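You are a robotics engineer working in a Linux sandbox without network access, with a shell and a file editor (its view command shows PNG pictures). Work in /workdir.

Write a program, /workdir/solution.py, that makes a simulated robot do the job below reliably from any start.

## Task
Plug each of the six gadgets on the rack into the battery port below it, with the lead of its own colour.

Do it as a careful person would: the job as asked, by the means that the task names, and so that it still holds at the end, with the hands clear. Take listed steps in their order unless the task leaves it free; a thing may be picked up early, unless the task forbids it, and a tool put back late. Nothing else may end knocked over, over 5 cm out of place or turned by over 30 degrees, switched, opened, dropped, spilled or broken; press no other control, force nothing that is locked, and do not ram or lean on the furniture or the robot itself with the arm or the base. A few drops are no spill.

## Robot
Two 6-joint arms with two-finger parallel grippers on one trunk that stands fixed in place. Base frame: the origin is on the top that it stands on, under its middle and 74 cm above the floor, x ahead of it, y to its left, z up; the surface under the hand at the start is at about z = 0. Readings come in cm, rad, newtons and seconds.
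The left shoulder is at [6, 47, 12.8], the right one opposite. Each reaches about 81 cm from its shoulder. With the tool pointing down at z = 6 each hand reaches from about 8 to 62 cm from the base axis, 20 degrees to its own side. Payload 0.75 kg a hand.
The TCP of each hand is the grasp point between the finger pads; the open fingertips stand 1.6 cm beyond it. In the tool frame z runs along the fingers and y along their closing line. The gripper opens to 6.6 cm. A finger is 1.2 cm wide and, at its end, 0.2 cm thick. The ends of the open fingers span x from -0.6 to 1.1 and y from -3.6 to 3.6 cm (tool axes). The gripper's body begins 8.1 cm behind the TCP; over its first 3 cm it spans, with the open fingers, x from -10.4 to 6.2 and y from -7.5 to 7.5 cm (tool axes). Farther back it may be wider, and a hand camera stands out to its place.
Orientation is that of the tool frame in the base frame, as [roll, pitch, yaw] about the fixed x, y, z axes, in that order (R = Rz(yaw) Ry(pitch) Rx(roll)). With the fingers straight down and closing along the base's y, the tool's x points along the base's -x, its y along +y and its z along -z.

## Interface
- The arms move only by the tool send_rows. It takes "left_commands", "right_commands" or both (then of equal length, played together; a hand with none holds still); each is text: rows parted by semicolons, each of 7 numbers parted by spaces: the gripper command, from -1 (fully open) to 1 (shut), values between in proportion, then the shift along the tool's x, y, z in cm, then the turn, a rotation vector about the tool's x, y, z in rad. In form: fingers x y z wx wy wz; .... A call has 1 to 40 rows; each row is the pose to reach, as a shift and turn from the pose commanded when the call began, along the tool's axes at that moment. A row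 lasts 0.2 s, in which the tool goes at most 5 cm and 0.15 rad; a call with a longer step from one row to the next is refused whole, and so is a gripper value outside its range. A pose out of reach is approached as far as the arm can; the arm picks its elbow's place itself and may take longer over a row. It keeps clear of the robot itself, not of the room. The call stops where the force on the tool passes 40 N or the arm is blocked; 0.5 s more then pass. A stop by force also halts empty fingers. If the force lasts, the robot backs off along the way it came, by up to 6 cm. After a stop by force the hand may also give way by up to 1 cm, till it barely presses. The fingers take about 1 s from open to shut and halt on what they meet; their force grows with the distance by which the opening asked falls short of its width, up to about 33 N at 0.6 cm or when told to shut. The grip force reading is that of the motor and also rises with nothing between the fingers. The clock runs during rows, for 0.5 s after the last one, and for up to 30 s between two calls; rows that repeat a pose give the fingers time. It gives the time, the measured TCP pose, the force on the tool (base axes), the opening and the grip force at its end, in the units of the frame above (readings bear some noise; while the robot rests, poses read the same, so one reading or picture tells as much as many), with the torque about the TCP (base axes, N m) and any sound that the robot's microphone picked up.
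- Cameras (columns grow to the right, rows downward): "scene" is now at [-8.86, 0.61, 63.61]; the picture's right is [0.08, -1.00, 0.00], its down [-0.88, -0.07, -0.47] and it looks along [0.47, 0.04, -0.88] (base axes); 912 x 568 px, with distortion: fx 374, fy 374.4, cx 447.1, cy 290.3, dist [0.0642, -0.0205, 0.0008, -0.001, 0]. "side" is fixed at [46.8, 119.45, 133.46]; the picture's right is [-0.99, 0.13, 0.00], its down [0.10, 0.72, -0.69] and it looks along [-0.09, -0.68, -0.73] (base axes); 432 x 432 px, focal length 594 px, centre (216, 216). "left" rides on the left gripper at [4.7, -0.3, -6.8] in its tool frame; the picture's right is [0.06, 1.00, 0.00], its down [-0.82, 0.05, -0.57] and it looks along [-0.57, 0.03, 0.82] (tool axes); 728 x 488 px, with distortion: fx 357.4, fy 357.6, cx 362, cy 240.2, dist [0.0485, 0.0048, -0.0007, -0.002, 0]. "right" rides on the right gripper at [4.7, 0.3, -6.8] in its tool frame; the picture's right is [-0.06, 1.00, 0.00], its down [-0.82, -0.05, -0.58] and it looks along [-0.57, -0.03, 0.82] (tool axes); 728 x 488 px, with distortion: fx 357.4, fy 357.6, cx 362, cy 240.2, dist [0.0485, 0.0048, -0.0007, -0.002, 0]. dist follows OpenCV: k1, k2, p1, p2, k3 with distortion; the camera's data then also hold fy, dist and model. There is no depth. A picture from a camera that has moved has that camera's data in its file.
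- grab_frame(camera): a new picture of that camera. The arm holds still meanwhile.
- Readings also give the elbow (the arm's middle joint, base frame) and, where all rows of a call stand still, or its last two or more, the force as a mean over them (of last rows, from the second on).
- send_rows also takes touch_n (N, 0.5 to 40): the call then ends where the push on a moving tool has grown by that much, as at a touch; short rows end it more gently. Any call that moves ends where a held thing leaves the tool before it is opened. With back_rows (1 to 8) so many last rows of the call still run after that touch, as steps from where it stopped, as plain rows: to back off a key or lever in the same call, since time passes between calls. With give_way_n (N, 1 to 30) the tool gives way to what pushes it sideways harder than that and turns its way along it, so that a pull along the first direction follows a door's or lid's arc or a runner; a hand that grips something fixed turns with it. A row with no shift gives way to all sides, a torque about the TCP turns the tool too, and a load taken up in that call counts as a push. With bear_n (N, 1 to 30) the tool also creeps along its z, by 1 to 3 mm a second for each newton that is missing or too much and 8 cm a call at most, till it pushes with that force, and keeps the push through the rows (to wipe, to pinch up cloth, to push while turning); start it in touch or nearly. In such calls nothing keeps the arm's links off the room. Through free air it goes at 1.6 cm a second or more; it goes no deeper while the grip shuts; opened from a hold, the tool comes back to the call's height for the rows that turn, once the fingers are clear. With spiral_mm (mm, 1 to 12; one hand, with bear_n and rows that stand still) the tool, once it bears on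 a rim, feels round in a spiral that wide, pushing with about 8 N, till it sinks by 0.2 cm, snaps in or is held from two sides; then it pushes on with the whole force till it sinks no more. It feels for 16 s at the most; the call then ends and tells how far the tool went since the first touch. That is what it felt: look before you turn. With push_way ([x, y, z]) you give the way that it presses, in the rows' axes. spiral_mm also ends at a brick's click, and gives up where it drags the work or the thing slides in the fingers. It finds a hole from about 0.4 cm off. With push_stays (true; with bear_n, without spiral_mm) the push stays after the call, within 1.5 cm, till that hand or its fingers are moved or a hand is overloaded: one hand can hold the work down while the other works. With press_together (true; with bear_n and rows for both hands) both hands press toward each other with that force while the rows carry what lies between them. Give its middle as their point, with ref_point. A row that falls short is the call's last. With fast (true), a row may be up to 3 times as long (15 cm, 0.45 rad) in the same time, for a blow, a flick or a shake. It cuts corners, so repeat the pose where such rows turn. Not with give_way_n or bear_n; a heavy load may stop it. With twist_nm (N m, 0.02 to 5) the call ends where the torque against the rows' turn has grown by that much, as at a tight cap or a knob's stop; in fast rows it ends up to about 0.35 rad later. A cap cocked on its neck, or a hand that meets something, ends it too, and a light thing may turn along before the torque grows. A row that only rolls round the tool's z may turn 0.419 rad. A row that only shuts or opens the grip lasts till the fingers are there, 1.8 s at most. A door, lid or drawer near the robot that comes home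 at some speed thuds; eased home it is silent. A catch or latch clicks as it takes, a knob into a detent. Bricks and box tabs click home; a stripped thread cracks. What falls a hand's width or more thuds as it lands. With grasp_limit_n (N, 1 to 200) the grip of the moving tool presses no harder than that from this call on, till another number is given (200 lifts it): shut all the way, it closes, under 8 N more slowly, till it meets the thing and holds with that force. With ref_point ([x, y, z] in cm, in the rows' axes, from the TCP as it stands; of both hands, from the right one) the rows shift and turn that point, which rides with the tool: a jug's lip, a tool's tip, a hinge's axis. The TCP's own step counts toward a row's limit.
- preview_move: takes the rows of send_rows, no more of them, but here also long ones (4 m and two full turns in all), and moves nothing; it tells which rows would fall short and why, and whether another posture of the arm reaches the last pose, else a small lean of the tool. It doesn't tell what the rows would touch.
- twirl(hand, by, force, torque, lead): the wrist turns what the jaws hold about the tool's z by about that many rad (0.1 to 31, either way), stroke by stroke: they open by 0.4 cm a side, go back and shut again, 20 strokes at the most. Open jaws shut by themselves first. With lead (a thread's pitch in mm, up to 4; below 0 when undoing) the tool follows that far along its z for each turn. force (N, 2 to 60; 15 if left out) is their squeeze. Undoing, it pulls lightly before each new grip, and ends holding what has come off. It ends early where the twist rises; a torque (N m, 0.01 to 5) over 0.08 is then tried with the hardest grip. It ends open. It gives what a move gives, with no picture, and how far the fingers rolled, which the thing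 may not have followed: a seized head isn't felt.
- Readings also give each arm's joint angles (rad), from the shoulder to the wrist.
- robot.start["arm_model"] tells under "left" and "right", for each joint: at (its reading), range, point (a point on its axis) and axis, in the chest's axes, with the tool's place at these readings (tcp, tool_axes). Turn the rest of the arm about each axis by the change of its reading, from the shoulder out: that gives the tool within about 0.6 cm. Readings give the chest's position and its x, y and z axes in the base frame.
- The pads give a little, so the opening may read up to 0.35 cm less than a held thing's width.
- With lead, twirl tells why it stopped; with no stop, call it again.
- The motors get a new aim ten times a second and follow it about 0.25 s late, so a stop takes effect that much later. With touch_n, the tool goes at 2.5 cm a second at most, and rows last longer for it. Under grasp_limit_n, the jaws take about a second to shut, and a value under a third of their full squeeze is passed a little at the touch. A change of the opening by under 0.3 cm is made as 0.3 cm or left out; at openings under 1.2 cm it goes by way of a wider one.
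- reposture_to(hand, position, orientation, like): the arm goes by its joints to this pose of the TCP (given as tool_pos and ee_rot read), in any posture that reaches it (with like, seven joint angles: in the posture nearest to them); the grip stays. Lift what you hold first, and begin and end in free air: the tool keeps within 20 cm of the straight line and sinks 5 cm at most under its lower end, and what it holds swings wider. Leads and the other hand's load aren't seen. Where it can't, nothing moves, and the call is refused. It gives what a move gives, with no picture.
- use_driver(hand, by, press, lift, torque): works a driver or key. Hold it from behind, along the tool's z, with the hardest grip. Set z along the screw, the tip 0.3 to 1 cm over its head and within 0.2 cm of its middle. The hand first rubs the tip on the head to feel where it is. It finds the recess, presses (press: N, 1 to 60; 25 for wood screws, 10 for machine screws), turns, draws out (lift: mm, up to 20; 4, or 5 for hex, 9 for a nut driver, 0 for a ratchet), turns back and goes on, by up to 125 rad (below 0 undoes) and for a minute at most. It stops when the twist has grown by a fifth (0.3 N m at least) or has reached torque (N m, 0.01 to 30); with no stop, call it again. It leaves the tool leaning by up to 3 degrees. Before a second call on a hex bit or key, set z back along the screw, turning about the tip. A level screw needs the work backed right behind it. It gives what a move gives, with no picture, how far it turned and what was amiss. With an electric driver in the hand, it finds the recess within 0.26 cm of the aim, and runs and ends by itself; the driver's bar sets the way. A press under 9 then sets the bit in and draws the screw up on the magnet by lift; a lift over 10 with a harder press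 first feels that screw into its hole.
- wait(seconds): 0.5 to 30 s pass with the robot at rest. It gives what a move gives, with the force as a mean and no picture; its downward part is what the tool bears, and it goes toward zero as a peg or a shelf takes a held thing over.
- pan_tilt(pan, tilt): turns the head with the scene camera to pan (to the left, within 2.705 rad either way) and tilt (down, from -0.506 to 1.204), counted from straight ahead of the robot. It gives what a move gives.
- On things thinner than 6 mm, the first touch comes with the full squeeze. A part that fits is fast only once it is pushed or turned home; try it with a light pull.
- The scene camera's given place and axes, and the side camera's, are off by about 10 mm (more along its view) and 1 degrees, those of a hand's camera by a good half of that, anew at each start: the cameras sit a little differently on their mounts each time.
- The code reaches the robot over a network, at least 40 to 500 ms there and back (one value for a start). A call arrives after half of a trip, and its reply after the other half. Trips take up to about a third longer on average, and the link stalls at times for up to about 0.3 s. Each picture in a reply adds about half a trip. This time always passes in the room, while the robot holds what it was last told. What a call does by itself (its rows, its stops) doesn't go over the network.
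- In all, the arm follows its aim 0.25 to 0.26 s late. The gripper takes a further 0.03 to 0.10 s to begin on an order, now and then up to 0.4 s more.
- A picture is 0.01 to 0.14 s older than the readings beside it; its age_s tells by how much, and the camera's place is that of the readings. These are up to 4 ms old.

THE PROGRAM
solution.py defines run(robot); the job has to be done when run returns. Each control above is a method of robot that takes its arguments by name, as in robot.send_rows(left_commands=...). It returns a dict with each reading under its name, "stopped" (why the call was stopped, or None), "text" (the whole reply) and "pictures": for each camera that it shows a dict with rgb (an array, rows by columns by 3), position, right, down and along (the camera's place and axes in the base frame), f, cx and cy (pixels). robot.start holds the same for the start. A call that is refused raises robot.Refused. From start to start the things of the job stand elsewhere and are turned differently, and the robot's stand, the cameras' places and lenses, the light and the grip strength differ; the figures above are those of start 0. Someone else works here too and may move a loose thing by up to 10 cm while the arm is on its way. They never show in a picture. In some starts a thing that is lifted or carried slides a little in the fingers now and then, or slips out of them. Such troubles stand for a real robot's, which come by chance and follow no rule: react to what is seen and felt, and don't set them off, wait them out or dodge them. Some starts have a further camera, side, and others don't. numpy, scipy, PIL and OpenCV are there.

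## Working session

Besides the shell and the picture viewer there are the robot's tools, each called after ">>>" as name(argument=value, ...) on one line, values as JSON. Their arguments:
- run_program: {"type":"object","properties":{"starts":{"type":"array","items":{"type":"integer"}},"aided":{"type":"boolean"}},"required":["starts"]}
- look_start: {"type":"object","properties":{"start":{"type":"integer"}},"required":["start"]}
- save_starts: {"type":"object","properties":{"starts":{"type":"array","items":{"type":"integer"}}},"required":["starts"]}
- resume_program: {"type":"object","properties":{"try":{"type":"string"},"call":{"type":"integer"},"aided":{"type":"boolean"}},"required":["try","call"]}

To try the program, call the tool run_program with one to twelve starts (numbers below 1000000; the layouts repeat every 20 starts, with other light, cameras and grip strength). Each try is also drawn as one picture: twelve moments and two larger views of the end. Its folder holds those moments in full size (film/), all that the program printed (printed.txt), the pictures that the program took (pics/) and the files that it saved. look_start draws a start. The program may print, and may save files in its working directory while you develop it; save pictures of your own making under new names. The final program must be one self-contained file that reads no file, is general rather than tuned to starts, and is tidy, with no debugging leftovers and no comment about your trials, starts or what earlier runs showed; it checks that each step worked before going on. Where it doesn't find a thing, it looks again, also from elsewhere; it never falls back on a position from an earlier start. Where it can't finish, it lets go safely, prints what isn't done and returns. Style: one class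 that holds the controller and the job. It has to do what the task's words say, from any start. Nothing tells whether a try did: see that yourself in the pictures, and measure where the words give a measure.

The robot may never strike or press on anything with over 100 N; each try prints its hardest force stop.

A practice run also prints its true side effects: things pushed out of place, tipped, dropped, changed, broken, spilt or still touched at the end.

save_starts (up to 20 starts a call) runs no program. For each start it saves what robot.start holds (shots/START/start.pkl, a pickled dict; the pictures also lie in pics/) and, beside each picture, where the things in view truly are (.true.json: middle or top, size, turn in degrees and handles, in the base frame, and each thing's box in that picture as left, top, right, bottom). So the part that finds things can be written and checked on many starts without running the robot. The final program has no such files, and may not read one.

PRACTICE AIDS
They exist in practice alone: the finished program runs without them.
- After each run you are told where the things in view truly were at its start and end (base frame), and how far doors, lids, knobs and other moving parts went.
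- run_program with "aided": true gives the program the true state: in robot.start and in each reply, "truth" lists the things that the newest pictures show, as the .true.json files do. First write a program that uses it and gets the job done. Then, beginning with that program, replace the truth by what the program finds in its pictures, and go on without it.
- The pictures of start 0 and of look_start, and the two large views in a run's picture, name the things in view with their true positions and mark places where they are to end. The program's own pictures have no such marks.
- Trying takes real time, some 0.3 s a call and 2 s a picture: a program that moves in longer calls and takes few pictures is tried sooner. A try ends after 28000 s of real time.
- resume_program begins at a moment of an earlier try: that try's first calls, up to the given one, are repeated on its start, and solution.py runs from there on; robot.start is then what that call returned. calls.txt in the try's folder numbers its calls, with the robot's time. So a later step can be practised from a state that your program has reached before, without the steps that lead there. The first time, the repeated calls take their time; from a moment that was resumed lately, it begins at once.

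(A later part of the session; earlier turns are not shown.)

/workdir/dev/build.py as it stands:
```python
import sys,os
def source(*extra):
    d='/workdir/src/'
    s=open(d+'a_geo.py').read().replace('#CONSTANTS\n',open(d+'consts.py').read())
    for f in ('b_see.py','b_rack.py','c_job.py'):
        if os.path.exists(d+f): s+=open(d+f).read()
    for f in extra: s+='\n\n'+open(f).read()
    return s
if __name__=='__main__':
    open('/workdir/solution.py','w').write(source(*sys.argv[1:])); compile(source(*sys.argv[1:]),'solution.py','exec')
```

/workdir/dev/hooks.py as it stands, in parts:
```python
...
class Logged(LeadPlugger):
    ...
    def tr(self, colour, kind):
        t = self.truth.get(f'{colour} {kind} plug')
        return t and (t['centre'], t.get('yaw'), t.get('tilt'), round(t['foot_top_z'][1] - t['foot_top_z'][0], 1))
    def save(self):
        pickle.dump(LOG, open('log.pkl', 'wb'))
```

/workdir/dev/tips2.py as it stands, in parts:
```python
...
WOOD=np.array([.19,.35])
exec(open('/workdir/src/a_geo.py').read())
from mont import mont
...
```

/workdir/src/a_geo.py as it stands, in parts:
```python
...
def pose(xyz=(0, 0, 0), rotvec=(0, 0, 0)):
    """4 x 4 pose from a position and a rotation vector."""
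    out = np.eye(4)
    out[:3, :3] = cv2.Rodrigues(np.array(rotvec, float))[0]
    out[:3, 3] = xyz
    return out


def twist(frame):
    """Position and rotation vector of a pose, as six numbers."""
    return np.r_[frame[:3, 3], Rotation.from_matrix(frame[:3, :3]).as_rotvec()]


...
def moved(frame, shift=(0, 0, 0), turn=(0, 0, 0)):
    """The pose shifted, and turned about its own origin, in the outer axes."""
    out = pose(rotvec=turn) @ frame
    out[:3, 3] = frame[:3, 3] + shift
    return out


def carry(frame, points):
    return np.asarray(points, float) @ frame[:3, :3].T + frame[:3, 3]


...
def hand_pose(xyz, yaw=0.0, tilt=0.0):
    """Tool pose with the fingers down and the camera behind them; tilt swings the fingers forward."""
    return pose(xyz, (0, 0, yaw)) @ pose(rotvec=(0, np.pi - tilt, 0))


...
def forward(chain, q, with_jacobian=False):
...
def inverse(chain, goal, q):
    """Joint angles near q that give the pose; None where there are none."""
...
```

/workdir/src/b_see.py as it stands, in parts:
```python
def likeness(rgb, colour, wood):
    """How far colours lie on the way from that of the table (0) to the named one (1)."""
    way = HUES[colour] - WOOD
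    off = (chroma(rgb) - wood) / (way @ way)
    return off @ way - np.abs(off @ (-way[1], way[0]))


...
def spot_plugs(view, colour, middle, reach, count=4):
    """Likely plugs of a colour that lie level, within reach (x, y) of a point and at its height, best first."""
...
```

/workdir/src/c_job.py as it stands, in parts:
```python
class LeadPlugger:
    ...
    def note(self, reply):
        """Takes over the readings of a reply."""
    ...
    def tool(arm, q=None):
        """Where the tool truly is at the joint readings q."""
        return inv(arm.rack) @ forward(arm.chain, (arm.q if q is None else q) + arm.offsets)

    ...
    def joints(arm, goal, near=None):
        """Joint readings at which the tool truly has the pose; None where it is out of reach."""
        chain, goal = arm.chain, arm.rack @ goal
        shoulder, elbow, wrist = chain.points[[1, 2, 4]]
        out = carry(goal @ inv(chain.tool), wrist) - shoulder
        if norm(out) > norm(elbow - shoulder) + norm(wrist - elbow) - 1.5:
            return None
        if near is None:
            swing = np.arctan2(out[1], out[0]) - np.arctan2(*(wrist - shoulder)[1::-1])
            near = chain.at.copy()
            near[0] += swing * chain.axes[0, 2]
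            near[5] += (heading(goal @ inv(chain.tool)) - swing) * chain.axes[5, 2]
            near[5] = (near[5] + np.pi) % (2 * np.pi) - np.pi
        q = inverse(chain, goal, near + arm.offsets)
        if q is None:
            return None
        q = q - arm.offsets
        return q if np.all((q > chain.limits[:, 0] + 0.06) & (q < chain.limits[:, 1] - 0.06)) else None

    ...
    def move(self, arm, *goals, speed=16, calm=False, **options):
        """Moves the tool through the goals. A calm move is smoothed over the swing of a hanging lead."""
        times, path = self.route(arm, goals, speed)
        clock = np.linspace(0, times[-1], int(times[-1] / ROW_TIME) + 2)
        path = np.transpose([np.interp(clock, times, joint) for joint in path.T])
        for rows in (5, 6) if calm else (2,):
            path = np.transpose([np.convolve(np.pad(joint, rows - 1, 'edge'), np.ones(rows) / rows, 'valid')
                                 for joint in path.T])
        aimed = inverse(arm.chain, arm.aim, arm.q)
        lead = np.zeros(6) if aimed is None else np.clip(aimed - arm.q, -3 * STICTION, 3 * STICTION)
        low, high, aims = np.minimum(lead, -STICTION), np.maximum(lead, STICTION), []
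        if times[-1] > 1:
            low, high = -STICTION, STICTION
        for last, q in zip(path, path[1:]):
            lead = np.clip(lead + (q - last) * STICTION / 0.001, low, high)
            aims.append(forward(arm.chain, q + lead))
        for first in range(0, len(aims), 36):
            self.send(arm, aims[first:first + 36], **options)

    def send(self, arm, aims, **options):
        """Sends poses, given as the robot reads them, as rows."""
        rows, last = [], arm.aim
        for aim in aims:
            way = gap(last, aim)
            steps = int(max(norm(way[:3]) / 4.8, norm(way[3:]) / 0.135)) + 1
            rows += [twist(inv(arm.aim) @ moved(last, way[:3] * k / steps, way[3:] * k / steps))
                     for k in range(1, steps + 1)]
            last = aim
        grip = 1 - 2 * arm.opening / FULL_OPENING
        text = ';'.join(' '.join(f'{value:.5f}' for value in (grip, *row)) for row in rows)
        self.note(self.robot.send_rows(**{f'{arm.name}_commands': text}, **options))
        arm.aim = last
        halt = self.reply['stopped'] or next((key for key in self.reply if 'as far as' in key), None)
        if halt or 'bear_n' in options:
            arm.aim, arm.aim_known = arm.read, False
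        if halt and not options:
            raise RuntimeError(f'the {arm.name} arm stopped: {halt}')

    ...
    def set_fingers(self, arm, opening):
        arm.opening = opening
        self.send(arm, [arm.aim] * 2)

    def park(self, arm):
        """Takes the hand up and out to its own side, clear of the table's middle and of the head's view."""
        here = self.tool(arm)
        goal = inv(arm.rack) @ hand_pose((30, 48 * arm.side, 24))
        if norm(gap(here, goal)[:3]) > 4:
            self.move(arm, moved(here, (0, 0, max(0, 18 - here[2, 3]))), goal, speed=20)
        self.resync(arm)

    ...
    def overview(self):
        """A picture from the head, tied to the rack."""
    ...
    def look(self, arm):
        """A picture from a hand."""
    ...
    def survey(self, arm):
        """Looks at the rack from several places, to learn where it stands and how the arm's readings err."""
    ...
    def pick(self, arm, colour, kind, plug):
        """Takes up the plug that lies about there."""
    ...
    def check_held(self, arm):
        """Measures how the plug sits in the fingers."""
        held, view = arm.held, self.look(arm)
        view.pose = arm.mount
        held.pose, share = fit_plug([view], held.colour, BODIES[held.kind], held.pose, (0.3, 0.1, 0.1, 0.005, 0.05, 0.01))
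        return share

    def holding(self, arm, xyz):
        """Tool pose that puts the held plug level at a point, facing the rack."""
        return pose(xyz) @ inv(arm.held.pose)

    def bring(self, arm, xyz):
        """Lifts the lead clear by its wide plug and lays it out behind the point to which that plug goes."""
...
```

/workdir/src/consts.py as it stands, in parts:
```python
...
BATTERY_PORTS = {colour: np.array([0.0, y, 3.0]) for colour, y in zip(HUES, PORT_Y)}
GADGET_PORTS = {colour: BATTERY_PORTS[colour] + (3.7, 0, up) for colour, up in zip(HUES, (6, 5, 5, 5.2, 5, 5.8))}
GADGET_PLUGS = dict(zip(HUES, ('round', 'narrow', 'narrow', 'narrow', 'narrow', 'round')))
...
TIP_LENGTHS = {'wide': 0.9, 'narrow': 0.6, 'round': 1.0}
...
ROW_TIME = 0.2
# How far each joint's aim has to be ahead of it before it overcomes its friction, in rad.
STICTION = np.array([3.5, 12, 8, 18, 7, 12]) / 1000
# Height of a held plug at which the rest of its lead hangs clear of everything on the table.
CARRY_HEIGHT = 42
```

View /tmp/m0.png

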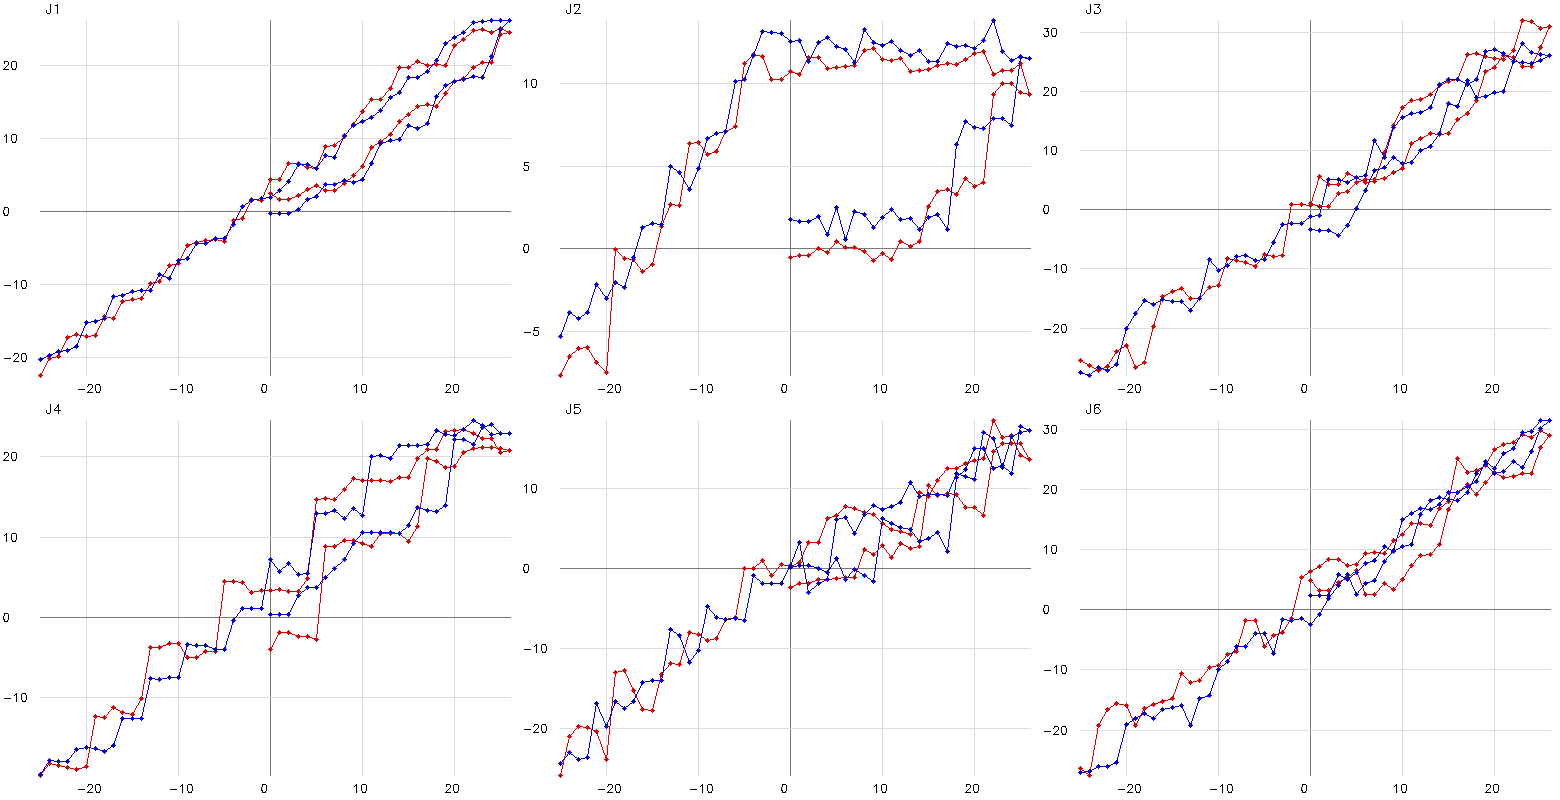

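```bash
cd /workdir; python3 - <<'E'
def sub(f,a,b):
    s=open(f).read(); assert s.count(a)==1,(f,a,s.count(a)); open(f,'w').write(s.replace(a,b))
open('dev/ed.py','w').write('''def sub(f,a,b):
    f='/workdir/src/'+f if '/' not in f else f
    s=open(f).read(); assert s.count(a)==1,(f,a[:60],s.count(a)); open(f,'w').write(s.replace(a,b))
def between(f,a,b,new):
    f='/workdir/src/'+f if '/' not in f else f
    s=open(f).read(); assert s.count(a)==1,(a,s.count(a)); i=s.index(a); k=s.index(b,i+1) if b else len(s); open(f,'w').write(s[:i]+new+s[k:])
''')
sub('src/consts.py',"""# How far each joint's aim has to be ahead of it before it overcomes its friction, in rad.
STICTION = np.array([3.5, 12, 8, 18, 7, 12]) / 1000
""","""# The soft joints: N m for each rad that a joint is behind its aim; the rad that it sags for each cm by which the tool
# stands out from it; and the rad that it takes to overcome its friction, bare and for each rad of sag.
STIFFNESS = np.array([60, 280, 280, 60, 120, 7])
SAG = np.array([0, 0.38, 0.25, 0.5, 0.8, 0]) / 1000
FRICTION = np.array([2, 0, 0, 3, 2, 2]) / 1000
LOAD_FRICTION = np.array([0, 0.68, 0.5, 0, 0, 0])
""")
sub('src/b_see.py',"    return off @ way - np.abs(off @ (-way[1], way[0]))","    along = off @ way\n    return np.minimum(along, 3 - along) - np.abs(off @ (-way[1], way[0]))")
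sub('src/a_geo.py',"""    return None


# ----------------------------------------------------------------------------------------------------- cameras""",'''    return None


def softness(chain, q):
    """What has to be added to the joints' aims against gravity, and what more either way against friction."""
    sag = SAG * forward(chain, q, True)[1][2]
    return sag, FRICTION + LOAD_FRICTION * np.abs(sag)


# ----------------------------------------------------------------------------------------------------- cameras''')
import sys; sys.path.insert(0,'dev')
from ed import between
between('c_job.py',"        aimed = inverse(arm.chain, arm.aim, arm.q)","    def send(",'''        lead = self.aimed(arm) - arm.q - softness(arm.chain, arm.q)[0]
        kept, aims = np.clip(lead, -0.025, 0.025) * (times[-1] < 0.7), []
        for last, q in zip(path, path[1:]):
            sag, band = softness(arm.chain, q)
            lead = np.clip(lead + (q - last) * band / 0.001, np.minimum(kept, -band), np.maximum(kept, band))
            aims.append(forward(arm.chain, q + sag + lead))
        for first in range(0, len(aims), 36):
            self.send(arm, aims[first:first + 36], **options)

    @staticmethod
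    def aimed(arm):
        """The joint angles at which the motors aim."""
        q = inverse(arm.chain, arm.aim, arm.q)
        return arm.q if q is None else q

    def press(self, arm, goal, force, wiggle=0.0):
        """Aims the soft joints so far past the goal that the held plug, level and there, pushes along its axis."""
        q = self.joints(arm, goal, arm.q)
        if q is None:
            raise RuntimeError(f'the {arm.name} hand cannot reach the port')
        sag, band = softness(arm.chain, q)
        way, lever = arm.rack[:3, 0], (arm.rack @ goal)[:3, :3] @ arm.held.pose[:3, 3]
        torques = forward(arm.chain, q, True)[1].T @ np.r_[way, np.cross(lever, way)] * force / 100
        start = self.aimed(arm)
        lead = np.clip(start - arm.q - sag + (q - arm.q) * band / 0.001, -band, band) * (not wiggle)
        end = q + sag + lead + torques / STIFFNESS
        rows = int(np.abs(end - start).max() / 0.012) + 2
        path = list(np.linspace(start, end, rows + 1)[1:])
        if wiggle:
            path += [end + wiggle * (band + 0.004) * part for part in (1, -1, 1, -1, 0.8, -0.6, 0.3, 0)]
        self.send(arm, [forward(arm.chain, q) for q in path])

''')
E
cat > dev/t3.py <<'E'
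def run(robot):
    j = Logged(robot); rng = np.random.default_rng(int(robot.start['left_tool_pos'][0] * 100))
    try:
        for a in j.arms: j.park(a)
        j.note(robot.pan_tilt(pan=0, tilt=1.0))
        sv = j.overview(); j.rack = sv.rack
        c = {3110: 'blue', 2829: 'orange', 2731: 'yellow'}
        c = next((v for k, v in c.items() if abs(k / 100 - robot.start['left_tool_pos'][0]) < .15), 'white' if j.rack[1, 3] < 3 else 'blue')
        a = j.arms[c in ('white', 'yellow')]; j.survey(a)
        F = spot_plugs(sv, c, (8, 35 * a.side, 1.2), (20, 10), 2)
        f = max(F, key=lambda f: f.pose[0, 3]).pose
        j.move(a, hand_pose((-6, 25 * a.side, 18)))
        for kind, port in (('wide', BATTERY_PORTS[c]), (GADGET_PLUGS[c], GADGET_PORTS[c])):
            j.pick(a, c, kind, f); print(c, kind, 'held', twist(a.held.pose), a.width, j.tr(c, kind))
            n = 1.4 + TIP_LENGTHS[kind]
            if kind == 'wide': j.bring(a, port - (4.5, 0, 0))
            else: j.move(a, moved(j.tool(a), (0, 0, 5)), j.holding(a, port - (9, 0, -1)), j.holding(a, port - (4.5, 0, 0)), speed=8)
            print(j.check_held(a), 'held', twist(a.held.pose))
            tip = lambda: carry(j.tool(a) @ a.held.pose, (n, 0, 0)) - port
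            at = lambda d, off=0: j.holding(a, port + off + (d - n, 0, 0))
            for k in range(11):
                off = np.r_[0, rng.uniform(-.3, .3, 2)] * (k < 10); E = []
                for d in (1.0, 0.6, 0.35):
                    j.move(a, at(-d, off), speed=3); E.append((tip() - off + (d, 0, 0))[1:])
                t0 = tip(); j.press(a, at(.2, off), 2); t1 = tip(); h = j.reply.get('heard', '')
                j.press(a, at(.2, off), 4, 1.); t2 = tip(); h += j.reply.get('heard', '')
                print(off[1:], 'err', np.ravel(E), '|', t0, t1, t2, a.force, h)
                if h or t2[0] > .5 or k == 10: break
                j.press(a, at(-1.6, off), 0)
            for F in (8, 12, 16, 20, 24, 28):
                j.press(a, at(n - 1.4, tip() * (0, .5, .5)), F)
                print(F, tip(), np.degrees(twist(j.tool(a) @ a.held.pose)[3:]).round(1), a.force, j.reply.get('heard', ''))
                if j.reply.get('heard'): break
            j.press(a, j.tool(a), 0); print('relaxed', tip(), a.force); print(j.check_held(a), 'held', twist(a.held.pose), j.tr(c, kind), tip())
            j.set_fingers(a, 3.); j.move(a, moved(j.tool(a), (-.5, 0, 4)), moved(j.tool(a), (-4, 0, 7)), speed=6); j.look(a); print(j.tr(c, kind))
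            f = pose(port * (0, 1, 0) + (-12, -4, .6))
    finally:
        j.save()
E
python3 dev/build.py dev/hooks.py dev/t3.py
```

```text
(no output)
```

>>> run_program(starts=[0,1,2,3], aided=true)

```text
start 0: the program ran to its end; ended at 305 s after 193 calls; force stops 0; side effects: none; picture: runs/007_start0/film.png
truly, at the start (base frame, cm): orange lead middle [32.2, 26.7, 0.9]; orange wide plug middle [45.9, 27.8, 1.2], turned -90.0 degrees; orange round plug middle [38.4, 25.0, 1.2], turned -90.0 degrees; red lead middle [34.2, -36.7, 0.9]; red wide plug middle [47.9, -35.6, 1.2], turned -90.0 degrees; red narrow plug middle [40.2, -38.4, 1.2], turned -90.0 degrees; blue lead middle [32.2, 38.9, 0.9]; blue wide plug middle [46.0, 40.0, 1.2], turned -90.0 degrees; blue narrow plug middle [38.2, 37.2, 1.2], turned -90.0 degrees; white lead middle [34.2, -42.7, 0.9]; white wide plug middle [47.9, -41.7, 1.2], turned -90.0 degrees; white narrow plug middle [40.2, -44.5, 1.2], turned -90.0 degrees; green lead middle [32.2, 32.9, 0.9]; green wide plug middle [46.0, 33.9, 1.2], turned -90.0 degrees; green narrow plug middle [38.2, 31.1, 1.2], turned -90.0 degrees; yellow lead middle [34.2, -30.6, 0.9]
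truly, at the end (base frame, cm): orange lead middle [32.2, 26.7, 0.9]; orange wide plug middle [45.9, 27.8, 1.2], turned -90.0 degrees; orange round plug middle [38.4, 25.0, 1.2], turned -90.0 degrees; red lead middle [34.2, -36.7, 0.9]; red wide plug middle [47.9, -35.6, 1.2], turned -90.0 degrees; red narrow plug middle [40.2, -38.4, 1.2], turned -90.0 degrees; blue lead middle [27.4, 1.4, 3.8]; blue wide plug middle [34.0, 4.0, 3.0], turned -93.0 degrees; blue narrow plug middle [37.8, 3.7, 7.9], turned -92.0 degrees; white lead middle [34.2, -42.7, 0.9]; white wide plug middle [47.9, -41.7, 1.2], turned -90.0 degrees; white narrow plug middle [40.2, -44.5, 1.2], turned -90.0 degrees; green lead middle [32.2, 32.9, 0.9]; green wide plug middle [46.0, 33.9, 1.2], turned -90.0 degrees; green narrow plug middle [38.2, 31.1, 1.2], turned -90.0 degrees; yellow lead middle [34.2, -30.6, 0.9]
 -0.13  0.01 -0.08  0.08] | [-0.37 -0.08  0.08] [ 0.04  0.13 -0.09] [ 0.23  0.05 -0.03] [-3.2 -2.5 -1.6] 
8 [ 0.46  0.02 -0.04] [ 0.2  0.2 -0. ] [-15.8   9.    2.1] 
12 [ 0.49  0.01 -0.04] [ 0.4  0.3 -0.3] [-19.8   8.4   2.5] 
16 [ 0.82 -0.   -0.03] [ 0.3 -0.1 -0.4] [-21.3   6.5   0.3] snap
relaxed [ 0.91  0.06 -0.02] [-2.5  3.2 -0.5]
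0.8995639604867407 held [ 0.31  0.    1.46 -0.02 -2.88  0.  ] ([34.0, 4.0, 3.0], -93.0, 90, 1.2) [ 0.89  0.05 -0.07]
([34.0, 4.0, 3.0], -93.0, 90, 1.2)
blue narrow held [ 0.13  0.    1.36 -0.   -2.91 -0.  ] 1.29 ([22.2, -1.6, 3.4], -112.0, 90, 1.2)
0.890580429642513 held [ 0.13 -0.    1.32  0.   -2.9  -0.  ]
[ 0.04 -0.03] err [-0.1  -0.01 -0.05  0.13  0.09 -0.02] | [-0.29  0.13 -0.05] [ 0.18  0.25 -0.08] [ 0.21  0.13 -0.05] [-3.3 -4.9  1.9] 
[-0.14  0.03] err [-0.03 -0.11 -0.06  0.08  0.05 -0.  ] | [-0.23 -0.09  0.02] [ 0.18 -0.04 -0.04] [ 0.19 -0.04 -0.  ] [-2.8 -4.7  1.6] 
[ 0.12 -0.29] err [-0.23  0.05  0.02  0.11 -0.06  0.1 ] | [-0.36  0.07 -0.19] [ 0.17  0.06 -0.17] [ 0.23  0.01 -0.16] [-4.8  1.5 -1.2] 
[ 0.1  -0.07] err [-0.05 -0.16 -0.06  0.07  0.07  0.04] | [-0.25  0.17 -0.03] [ 0.21  0.2  -0.09] [0.23 0.15 0.03] [-7.7  5.9 -2.9] 
[ 0.07 -0.19] err [-0.12 -0.09  0.01 -0.02  0.03  0.05] | [-0.35  0.1  -0.14] [ 0.14  0.02 -0.11] [ 0.25  0.06 -0.12] [-5.5  3.4 -2.4] 
[0.15 0.12] err [-0.05 -0.21  0.03 -0.04  0.06  0.08] | [-0.21  0.21  0.2 ] [0.21 0.13 0.14] [0.24 0.14 0.11] [-1.7 -4.8 -0.1] 
[-0.09 -0.  ] err [-0.   -0.12 -0.07 -0.   -0.01  0.03] | [-0.28 -0.1   0.02] [ 0.1  -0.05 -0.07] [ 0.25 -0.11  0.03] [-4.3  1.5 -2. ] 
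[-0.28 -0.29] err [0.05 0.17 0.07 0.21 0.07 0.21] | [-0.37 -0.22 -0.08] [ 0.19 -0.2  -0.09] [ 0.19 -0.19 -0.09] [-6.1  4.1  1. ] 
[0.22 0.04] err [-0.24 -0.1  -0.18 -0.12 -0.16 -0.1 ] | [-0.6   0.05 -0.06] [ 0.03  0.05 -0.03] [0.19 0.07 0.04] [-3.7 -2.2 -2.2] 
[ 0.02 -0.03] err [ 0.06 -0.11 -0.07  0.06 -0.01  0.03] | [-0.35  0.01 -0.01] [ 0.08  0.03 -0.06] [ 0.23 -0.03 -0.05] [-5.5  2.3 -2.6] 
[-0. -0.] err [-0.05 -0.06 -0.    0.01  0.06 -0.05] | [-0.33  0.06 -0.05] [ 0.17 -0.07 -0.05] [ 0.19  0.02 -0.07] [-5.7  3.  -3. ] 
8 [ 0.4  -0.11 -0.08] [ 0.1 -0.  -0.3] [-13.5   2.5   1.1] 
12 [ 0.59 -0.11 -0.08] [ 0.  -0.1 -0.1] [-19.3   9.   -1.1] 
16 [ 0.85 -0.08 -0.07] [-0.1 -0.2 -0.1] [-18.4   0.2  -3. ] snap
relaxed [ 0.83 -0.07 -0.05] [-1.4  0.9 -2.4]
0.8591897260333008 held [ 0.2  -0.01  1.17  0.   -2.94 -0.  ] ([37.8, 3.8, 8.0], -92.0, 89, 1.3) [ 0.73 -0.08  0.17]
([37.8, 3.7, 7.9], -92.0, 89, 1.3)

start 1: the program ran to its end; ended at 316 s after 193 calls; force stops 0; side effects: none; picture: runs/007_start1/film.png
truly, at the start (base frame, cm): orange lead middle [25.0, 34.4, 0.9]; orange wide plug middle [38.7, 33.4, 1.2], turned -99.0 degrees; orange round plug middle [30.8, 31.8, 1.2], turned -99.0 degrees; red lead middle [25.8, -32.0, 0.9]; red wide plug middle [39.5, -30.3, 1.2], turned -87.0 degrees; red narrow plug middle [31.9, -33.4, 1.2], turned -87.0 degrees; blue lead middle [26.8, 46.5, 0.9]; blue wide plug middle [40.6, 45.5, 1.2], turned -99.0 degrees; blue narrow plug middle [32.5, 43.9, 1.2], turned -99.0 degrees; white lead middle [26.1, -38.0, 0.9]; white wide plug middle [39.8, -36.4, 1.2], turned -87.0 degrees; white narrow plug middle [32.2, -39.5, 1.2], turned -87.0 degrees; green lead middle [25.9, 40.5, 0.9]; green wide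 plug middle [39.6, 39.4, 1.2], turned -99.0 degrees; green narrow plug middle [31.6, 37.8, 1.2], turned -99.0 degrees; yellow lead middle [25.5, -25.9, 0.9]
truly, at the end (base frame, cm): orange lead middle [23.3, 18.5, 4.4]; orange wide plug middle [29.9, 21.3, 3.0], turned -92.0 degrees; orange round plug middle [33.8, 21.3, 8.9], turned -90.0 degrees; red lead middle [25.8, -32.0, 0.9]; red wide plug middle [39.5, -30.3, 1.2], turned -87.0 degrees; red narrow plug middle [31.9, -33.4, 1.2], turned -87.0 degrees; blue lead middle [26.8, 46.5, 0.9]; blue wide plug middle [40.6, 45.5, 1.2], turned -99.0 degrees; blue narrow plug middle [32.5, 43.9, 1.2], turned -99.0 degrees; white lead middle [26.1, -38.0, 0.9]; white wide plug middle [39.8, -36.4, 1.2], turned -87.0 degrees; white narrow plug middle [32.2, -39.5, 1.2], turned -87.0 degrees; green lead middle [25.9, 40.5, 0.9]; green wide plug middle [39.6, 39.4, 1.2], turned -99.0 degrees; green narrow plug middle [31.6, 37.8, 1.2], turned -99.0 degrees; yellow lead middle [25.5, -25.9, 0.9]
-0.  0.] err [ 0.09 -0.07  0.08 -0.17 -0.07  0.04] | [-0.25 -0.07  0.04] [ 0.16 -0.    0.01] [0.28 0.04 0.01] [-4.5  1.1 -0.7] 
8 [ 0.69 -0.01  0.  ] [ 0.1  0.  -0.7] [-14.    4.7   2.4] 
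12 [ 0.89 -0.01 -0.  ] [-0.  -0.1 -0.1] [-16.3   2.6   1.6] snap
relaxed [ 0.9   0.03 -0.02] [-3.8  3.1  5.5]
0.9058010294506609 held [ 0.21 -0.01  1.38 -0.02 -2.88  0.  ] ([29.9, 21.2, 3.1], -90.0, 88, 1.3) [ 0.88  0.03 -0.16]
([29.9, 21.2, 3.1], -90.0, 88, 1.3)
orange round held [ 0.2  -0.02  1.48 -0.   -2.92 -0.  ] 1.18 ([18.9, 16.6, 3.5], -107.0, 90, 1.2)
0.913960791257165 held [ 0.14 -0.01  1.51 -0.01 -2.93  0.  ]
[-0.06  0.24] err [-0.09  0.03  0.01  0.05  0.15 -0.05] | [-0.32  0.09  0.19] [0.26 0.24 0.19] [0.28 0.17 0.2 ] [-5.3  2.8 -2.3] 
[0.1  0.19] err [-0.05 -0.05  0.08 -0.05  0.06  0.08] | [-0.25  0.16  0.27] [0.28 0.3  0.14] [0.27 0.26 0.14] [-3.8 -0.2 -1.8] 
[-0.07  0.11] err [ 0.01 -0.06 -0.    0.03  0.06  0.04] | [-0.25 -0.01  0.15] [0.29 0.09 0.06] [0.33 0.01 0.05] [-3.4 -0.7 -0.1] 
[ 0.3 -0.1] err [ 0.07 -0.03  0.05 -0.13  0.05 -0.  ] | [-0.38  0.35 -0.1 ] [ 0.26  0.59 -0.12] [ 0.27  0.56 -0.08] [-5.7  3.3 -1.9] 
[ 0.27 -0.23] err [ 0.16 -0.11 -0.04 -0.03 -0.05 -0.01] | [-0.36  0.22 -0.24] [ 0.27  0.55 -0.27] [ 0.28  0.52 -0.31] [-6.4  3.6 -2.4] 
[0.13 0.17] err [ 0.05 -0.12  0.01 -0.03  0.1   0.02] | [-0.32  0.23  0.19] [0.24 0.32 0.09] [0.24 0.3  0.08] [-1.1 -2.8  1.1] 
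[-0.05 -0.24] err [-0.02 -0.02  0.15 -0.14 -0.03  0.09] | [-0.2  -0.07 -0.15] [ 0.29  0.23 -0.3 ] [ 0.39  0.11 -0.23] [-2.1  0.2 -2. ] 
[ 0.27 -0.04] err [ 0.12 -0.05  0.07 -0.14 -0.06  0.02] | [-0.36  0.21 -0.02] [ 0.22  0.45 -0.04] [0.29 0.37 0.01] [-1.6 -2.2 -0.7] 
[-0.14  0.17] err [ 0.14 -0.16 -0.05  0.08  0.02  0.11] | [-0.27 -0.13  0.28] [0.26 0.13 0.18] [0.3  0.01 0.21] [-4.6  1.6 -1.5] 
[0.09 0.2 ] err [ 0.14 -0.08  0.18 -0.25 -0.03  0.04] | [-0.36  0.06  0.24] [0.27 0.4  0.13] [0.27 0.4  0.14] [-5.9  3.4 -2. ] 
[0. 0.] err [ 0.06 -0.06  0.08 -0.1  -0.14  0.01] | [-0.24 -0.14  0.01] [ 0.3   0.2  -0.04] [ 0.31  0.2  -0.05] [-4.7  1.8 -3.4] 
8 [ 0.63  0.04 -0.18] [ 0.1  0.3 -0.7] [-14.5   3.4  -1.5] 
12 [ 0.75 -0.04 -0.2 ] [-0.1  0.3 -0.4] [-18.5   4.8  -0.7] 
16 [ 0.84 -0.06 -0.22] [ 0.1  0.2 -0.1] [-23.7   5.4  -1.2] 
20 [ 1.22  0.03 -0.15] [-0.2 -0.3 -0.2] [-23.    1.1  -3.6] snap
relaxed [ 1.23  0.08 -0.14] [-2.3  0.4 -4.2]
0.7316482069633805 held [ 0.28  0.    1.54 -0.02 -2.89  0.  ] ([33.8, 21.3, 9.0], -90.0, 91, 1.3) [ 1.1   0.11 -0.29]
([33.8, 21.3, 8.9], -90.0, 91, 1.3)

start 2: the program crashed; ended at 177 s after 114 calls; force stops 1, the hardest at 43 N; side effects: charge right is still touched; picture: runs/007_start2/film.png
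truly, at the start (base frame, cm): orange lead middle [33.8, 17.7, 0.9]; orange wide plug middle [47.4, 19.7, 1.2], turned -86.0 degrees; orange round plug middle [40.1, 16.4, 1.2], turned -86.0 degrees; red lead middle [31.2, -46.0, 0.9]; red wide plug middle [45.0, -45.8, 1.2], turned -94.0 degrees; red narrow plug middle [37.1, -48.1, 1.2], turned -94.0 degrees; blue lead middle [33.0, 29.9, 0.9]; blue wide plug middle [46.6, 31.8, 1.2], turned -86.0 degrees; blue narrow plug middle [39.1, 28.5, 1.2], turned -86.0 degrees; white lead middle [30.8, -52.0, 0.9]; white wide plug middle [44.6, -51.9, 1.2], turned -94.0 degrees; white narrow plug middle [36.7, -54.2, 1.2], turned -94.0 degrees; green lead middle [33.4, 23.8, 0.9]; green wide plug middle [47.0, 25.8, 1.2], turned -86.0 degrees; green narrow plug middle [39.5, 22.5, 1.2], turned -86.0 degrees; yellow lead middle [31.7, -39.9, 0.9]
truly, at the end (base frame, cm): orange lead middle [33.8, 17.7, 0.9]; orange wide plug middle [47.4, 19.7, 1.2], turned -86.0 degrees; orange round plug middle [40.1, 16.4, 1.2], turned -86.0 degrees; red lead middle [31.2, -46.0, 0.9]; red wide plug middle [45.0, -45.8, 1.2], turned -94.0 degrees; red narrow plug middle [37.1, -48.1, 1.2], turned -94.0 degrees; blue lead middle [33.0, 29.9, 0.9]; blue wide plug middle [46.6, 31.8, 1.2], turned -86.0 degrees; blue narrow plug middle [39.1, 28.5, 1.2], turned -86.0 degrees; white lead middle [30.8, -52.0, 0.9]; white wide plug middle [44.6, -51.9, 1.2], turned -94.0 degrees; white narrow plug middle [36.7, -54.2, 1.2], turned -94.0 degrees; green lead middle [33.4, 23.8, 0.9]; green wide plug middle [47.0, 25.8, 1.2], turned -86.0 degrees; green narrow plug middle [39.5, 22.5, 1.2], turned -86.0 degrees; yellow lead middle [20.6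, -29.6, 0.7]
 | [-0.35 -0.08 -0.2 ] [ 0.02 -0.09 -0.2 ] [ 0.02 -0.09 -0.2 ] [-6.5 -0.4 -1.7] 
[ 0.05 -0.28] err [-0.03 -0.09  0.1   0.05 -0.02 -0.03] | [-0.38  0.03 -0.31] [ 0.06  0.05 -0.24] [ 0.13  0.04 -0.21] [-5.9 -1.4 -4.4] 
[0.02 0.  ] err [ 0.01  0.03  0.02  0.02  0.02 -0.05] | [-0.44  0.04 -0.04] [ 0.01 -0.09 -0.03] [ 0.02 -0.07 -0.03] [-8.1 -1.5 -0.9] 
[-0.21 -0.11] err [ 0.   -0.01  0.   -0.02 -0.12  0.03] | [-0.25 -0.33 -0.08] [ 0.   -0.22 -0.17] [-0.   -0.24 -0.17] [-8.  -1.9  0.8] 
[-0.03 -0.27] err [ 0.02 -0.08 -0.04  0.06 -0.09 -0.02] | [-0.25 -0.12 -0.29] [ 0.06 -0.02 -0.22] [ 0.09 -0.02 -0.22] [-10.5  -1.    6.7] 
[0.13 0.26] err [-0.07 -0.12  0.01  0.03  0.06 -0.01] | [-0.29  0.18  0.25] [-0.02  0.22  0.21] [-0.01  0.22  0.21] [-4.6  0.  -0.4] 
[ 0.03 -0.04] err [ 0.04 -0.04 -0.05 -0.03  0.07  0.  ] | [-0.41  0.11 -0.04] [ 0.11  0.07 -0.05] [ 0.13 -0.   -0.05] [-4.8 -0.7 -6. ] 
[-0.  0.] err [-0.07 -0.04 -0.08 -0.02  0.04 -0.04] | [-0.34  0.04 -0.04] [ 0.08 -0.07 -0.05] [ 0.11 -0.06 -0.04] [-4.9 -2.  -2.4] 
8 [ 0.56  0.04 -0.04] [-0.   0.2 -0.1] [-17.9  -5.4   5. ] 
12 [ 0.88  0.04 -0.03] [-0.2 -0.1  0.3] [-19.4  -3.3   3.6] snap
relaxed [ 0.9   0.02 -0.04] [-5.  -2.   1.2]
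0.9440768053703846 held [ 0.5   0.    2.17  0.   -2.91  0.  ] None [ 0.89  0.02 -0.04]
None
Traceback (most recent call last):
  File "solution.py", line 782, in run
    j.pick(a, c, kind, f); print(c, kind, 'held', twist(a.held.pose), a.width, j.tr(c, kind))
    ~~~~~~^^^^^^^^^^^^^^^
  File "solution.py", line 700, in pick
    self.move(arm, self.grasp_pose(plug), speed=2)
    ~~~~~~~~~^^^^^^^^^^^^^^^^^^^^^^^^^^^^^^^^^^^^^
  File "solution.py", line 753, in move
    r = super().move(arm, *goals, **o)
  File "solution.py", line 532, in move
    self.send(arm, aims[first:first + 36], **options)
    ~~~~~~~~~^^^^^^^^^^^^^^^^^^^^^^^^^^^^^^^^^^^^^^^^
  File "solution.py", line 748, in send
    try: return super().send(arm, aims, **o)
                ~~~~~~~~~~~~^^^^^^^^^^^^^^^^
  File "solution.py", line 574, in send
    raise RuntimeError(f'the {arm.name} arm stopped: {halt}')
RuntimeError: the right arm stopped: stopped in row 3 (right hand): the force on the tool passed its limit at 43 N (the readings are from after the stop); the commanded pose is now the measured one

start 3: the program ran to its end; ended at 307 s after 193 calls; force stops 0; side effects: none; picture: runs/007_start3/film.png
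truly, at the start (base frame, cm): orange lead middle [26.5, 30.6, 0.9]; orange wide plug middle [40.2, 32.4, 1.2], turned -87.0 degrees; orange round plug middle [32.8, 29.2, 1.2], turned -87.0 degrees; red lead middle [28.0, -32.1, 0.9]; red wide plug middle [41.8, -32.0, 1.2], turned -94.0 degrees; red narrow plug middle [33.9, -34.3, 1.2], turned -94.0 degrees; blue lead middle [25.9, 42.9, 0.9]; blue wide plug middle [39.6, 44.6, 1.2], turned -87.0 degrees; blue narrow plug middle [32.0, 41.4, 1.2], turned -87.0 degrees; white lead middle [27.6, -38.1, 0.9]; white wide plug middle [41.4, -38.1, 1.2], turned -94.0 degrees; white narrow plug middle [33.5, -40.3, 1.2], turned -94.0 degrees; green lead middle [26.2, 36.8, 0.9]; green wide plug middle [39.9, 38.5, 1.2], turned -87.0 degrees; green narrow plug middle [32.3, 35.3, 1.2], turned -87.0 degrees; yellow lead middle [28.5, -26.0, 0.9]
truly, at the end (base frame, cm): orange lead middle [26.5, 30.6, 0.9]; orange wide plug middle [40.2, 32.4, 1.2], turned -87.0 degrees; orange round plug middle [32.8, 29.2, 1.2], turned -87.0 degrees; red lead middle [28.0, -32.1, 0.9]; red wide plug middle [41.8, -32.0, 1.2], turned -94.0 degrees; red narrow plug middle [33.9, -34.3, 1.2], turned -94.0 degrees; blue lead middle [25.9, 42.9, 0.9]; blue wide plug middle [39.6, 44.6, 1.2], turned -87.0 degrees; blue narrow plug middle [32.0, 41.4, 1.2], turned -87.0 degrees; white lead middle [27.6, -38.1, 0.9]; white wide plug middle [41.4, -38.1, 1.2], turned -94.0 degrees; white narrow plug middle [33.5, -40.4, 1.2], turned -94.0 degrees; green lead middle [26.2, 36.8, 0.9]; green wide plug middle [39.9, 38.5, 1.2], turned -87.0 degrees; green narrow plug middle [32.3, 35.3, 1.2], turned -87.0 degrees; yellow lead middle [22.1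, -18.4, 4.3]
[-0.03 -0.12  0.07  0.02  0.01 -0.07] | [-0.45  0.01 -0.17] [ 0.06 -0.08 -0.07] [ 0.13 -0.02 -0.1 ] [-4.6 -1.4 -1.1] 
[0. 0.] err [-0.02 -0.02 -0.11  0.06 -0.   -0.12] | [-0.36 -0.   -0.12] [ 0.05 -0.07 -0.08] [ 0.08 -0.07 -0.06] [-4.5 -2.7 -4.8] 
8 [ 0.35 -0.06 -0.08] [-0.1  0.3  0.6] [-15.6  -6.1   3.3] 
12 [ 0.79 -0.05 -0.06] [-0.1 -0.   0.3] [-16.8  -3.9   1.7] snap
relaxed [ 0.79 -0.03 -0.07] [-1.2 -0.4  0.9]
0.4459983220033182 held [ 0.25  0.    1.32  0.01 -2.93 -0.  ] None [ 0.77  0.   -0.02]
None
yellow round held [ 0.35 -0.02  1.29  0.01 -2.93 -0.  ] 1.18 None
0.9750577897279459 held [ 0.42  0.01  1.16  0.01 -2.93  0.  ]
[-0.29 -0.18] err [ 0.04  0.07  0.02 -0.03  0.07 -0.04] | [-0.4  -0.22 -0.22] [ 0.12 -0.48 -0.26] [ 0.1  -0.53 -0.16] [-7.8 -3.8 -3.1] 
[-0.05 -0.2 ] err [ 0.01  0.08 -0.03 -0.09 -0.08 -0.04] | [-0.35 -0.13 -0.23] [ 0.2  -0.13 -0.18] [ 0.28 -0.09 -0.17] [-4.1  1.5 -1.8] 
[ 0.13 -0.09] err [-0.06 -0.09 -0.05  0.01  0.16  0.07] | [-0.3   0.29 -0.02] [ 0.13  0.03 -0.09] [0.25 0.11 0.09] [-5.6 -2.1 -1.7] 
[0.03 0.11] err [ 0.08 -0.01 -0.   -0.1  -0.07 -0.08] | [-0.38 -0.05  0.03] [ 0.25 -0.07  0.1 ] [ 0.27 -0.1   0.19] [-3.3  0.2 -0.5] 
[0.09 0.24] err [-0.04 -0.12 -0.02 -0.07 -0.01 -0.02] | [-0.3   0.09  0.22] [ 0.27 -0.04  0.14] [ 0.28 -0.05  0.17] [-3.8 -0.3 -2.5] 
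[-0.11  0.08] err [ 0.03 -0.06 -0.02 -0.13 -0.06 -0.07] | [-0.36 -0.17  0.01] [ 0.18 -0.16  0.06] [ 0.2  -0.12  0.07] [-2.1  2.  -0.4] 
[0.09 0.27] err [-0.06 -0.16 -0.03  0.02  0.   -0.02] | [-0.39  0.1   0.26] [ 0.19 -0.13  0.22] [ 0.23 -0.12  0.22] [-5.5 -3.5 -1.6] 
[-0.12 -0.23] err [ 0.13  0.11 -0.04 -0.07 -0.03 -0.07] | [-0.36 -0.15 -0.29] [ 0.15 -0.19 -0.26] [ 0.21 -0.14 -0.12] [-6.9 -3.8 -2.4] 
[-0.1  -0.26] err [ 0.09  0.05  0.05  0.05 -0.01  0.02] | [-0.31 -0.12 -0.24] [ 0.19 -0.14 -0.26] [ 0.24  0.   -0.25] [-2.5  2.  -0.5] 
[-0.11  0.11] err [ 0.02 -0.1  -0.01  0.05 -0.   -0.06] | [-0.36 -0.11  0.05] [ 0.18 -0.23  0.07] [ 0.25 -0.11  0.23] [-2.9  3.   1.1] 
[0. 0.] err [-0.09 -0.11 -0.01 -0.04  0.03 -0.02] | [-0.31  0.03 -0.02] [ 0.26 -0.2  -0.04] [ 0.33 -0.15  0.15] [-4.5 -1.1  0. ] 
8 [ 0.5  -0.08 -0.13] [-0.3  0.5  0.3] [-15.5  -6.4  -1.7] 
12 [ 0.57 -0.09 -0.14] [-0.3  0.5  0.3] [-19.3  -6.1   0.5] 
16 [ 0.88 -0.1  -0.12] [0.  0.1 0.3] [-19.6  -3.6  -0.5] 
20 [ 1.06 -0.13 -0.13] [ 0.1 -0.  -0.2] [-27.9  -5.   -1.7] snap
relaxed [ 1.06 -0.08 -0.13] [-1.2  0.9  1. ]
0.8397437347870634 held [ 0.84 -0.02  1.23  0.02 -2.85 -0.  ] None [ 0.66 -0.14 -0.47]
None
```

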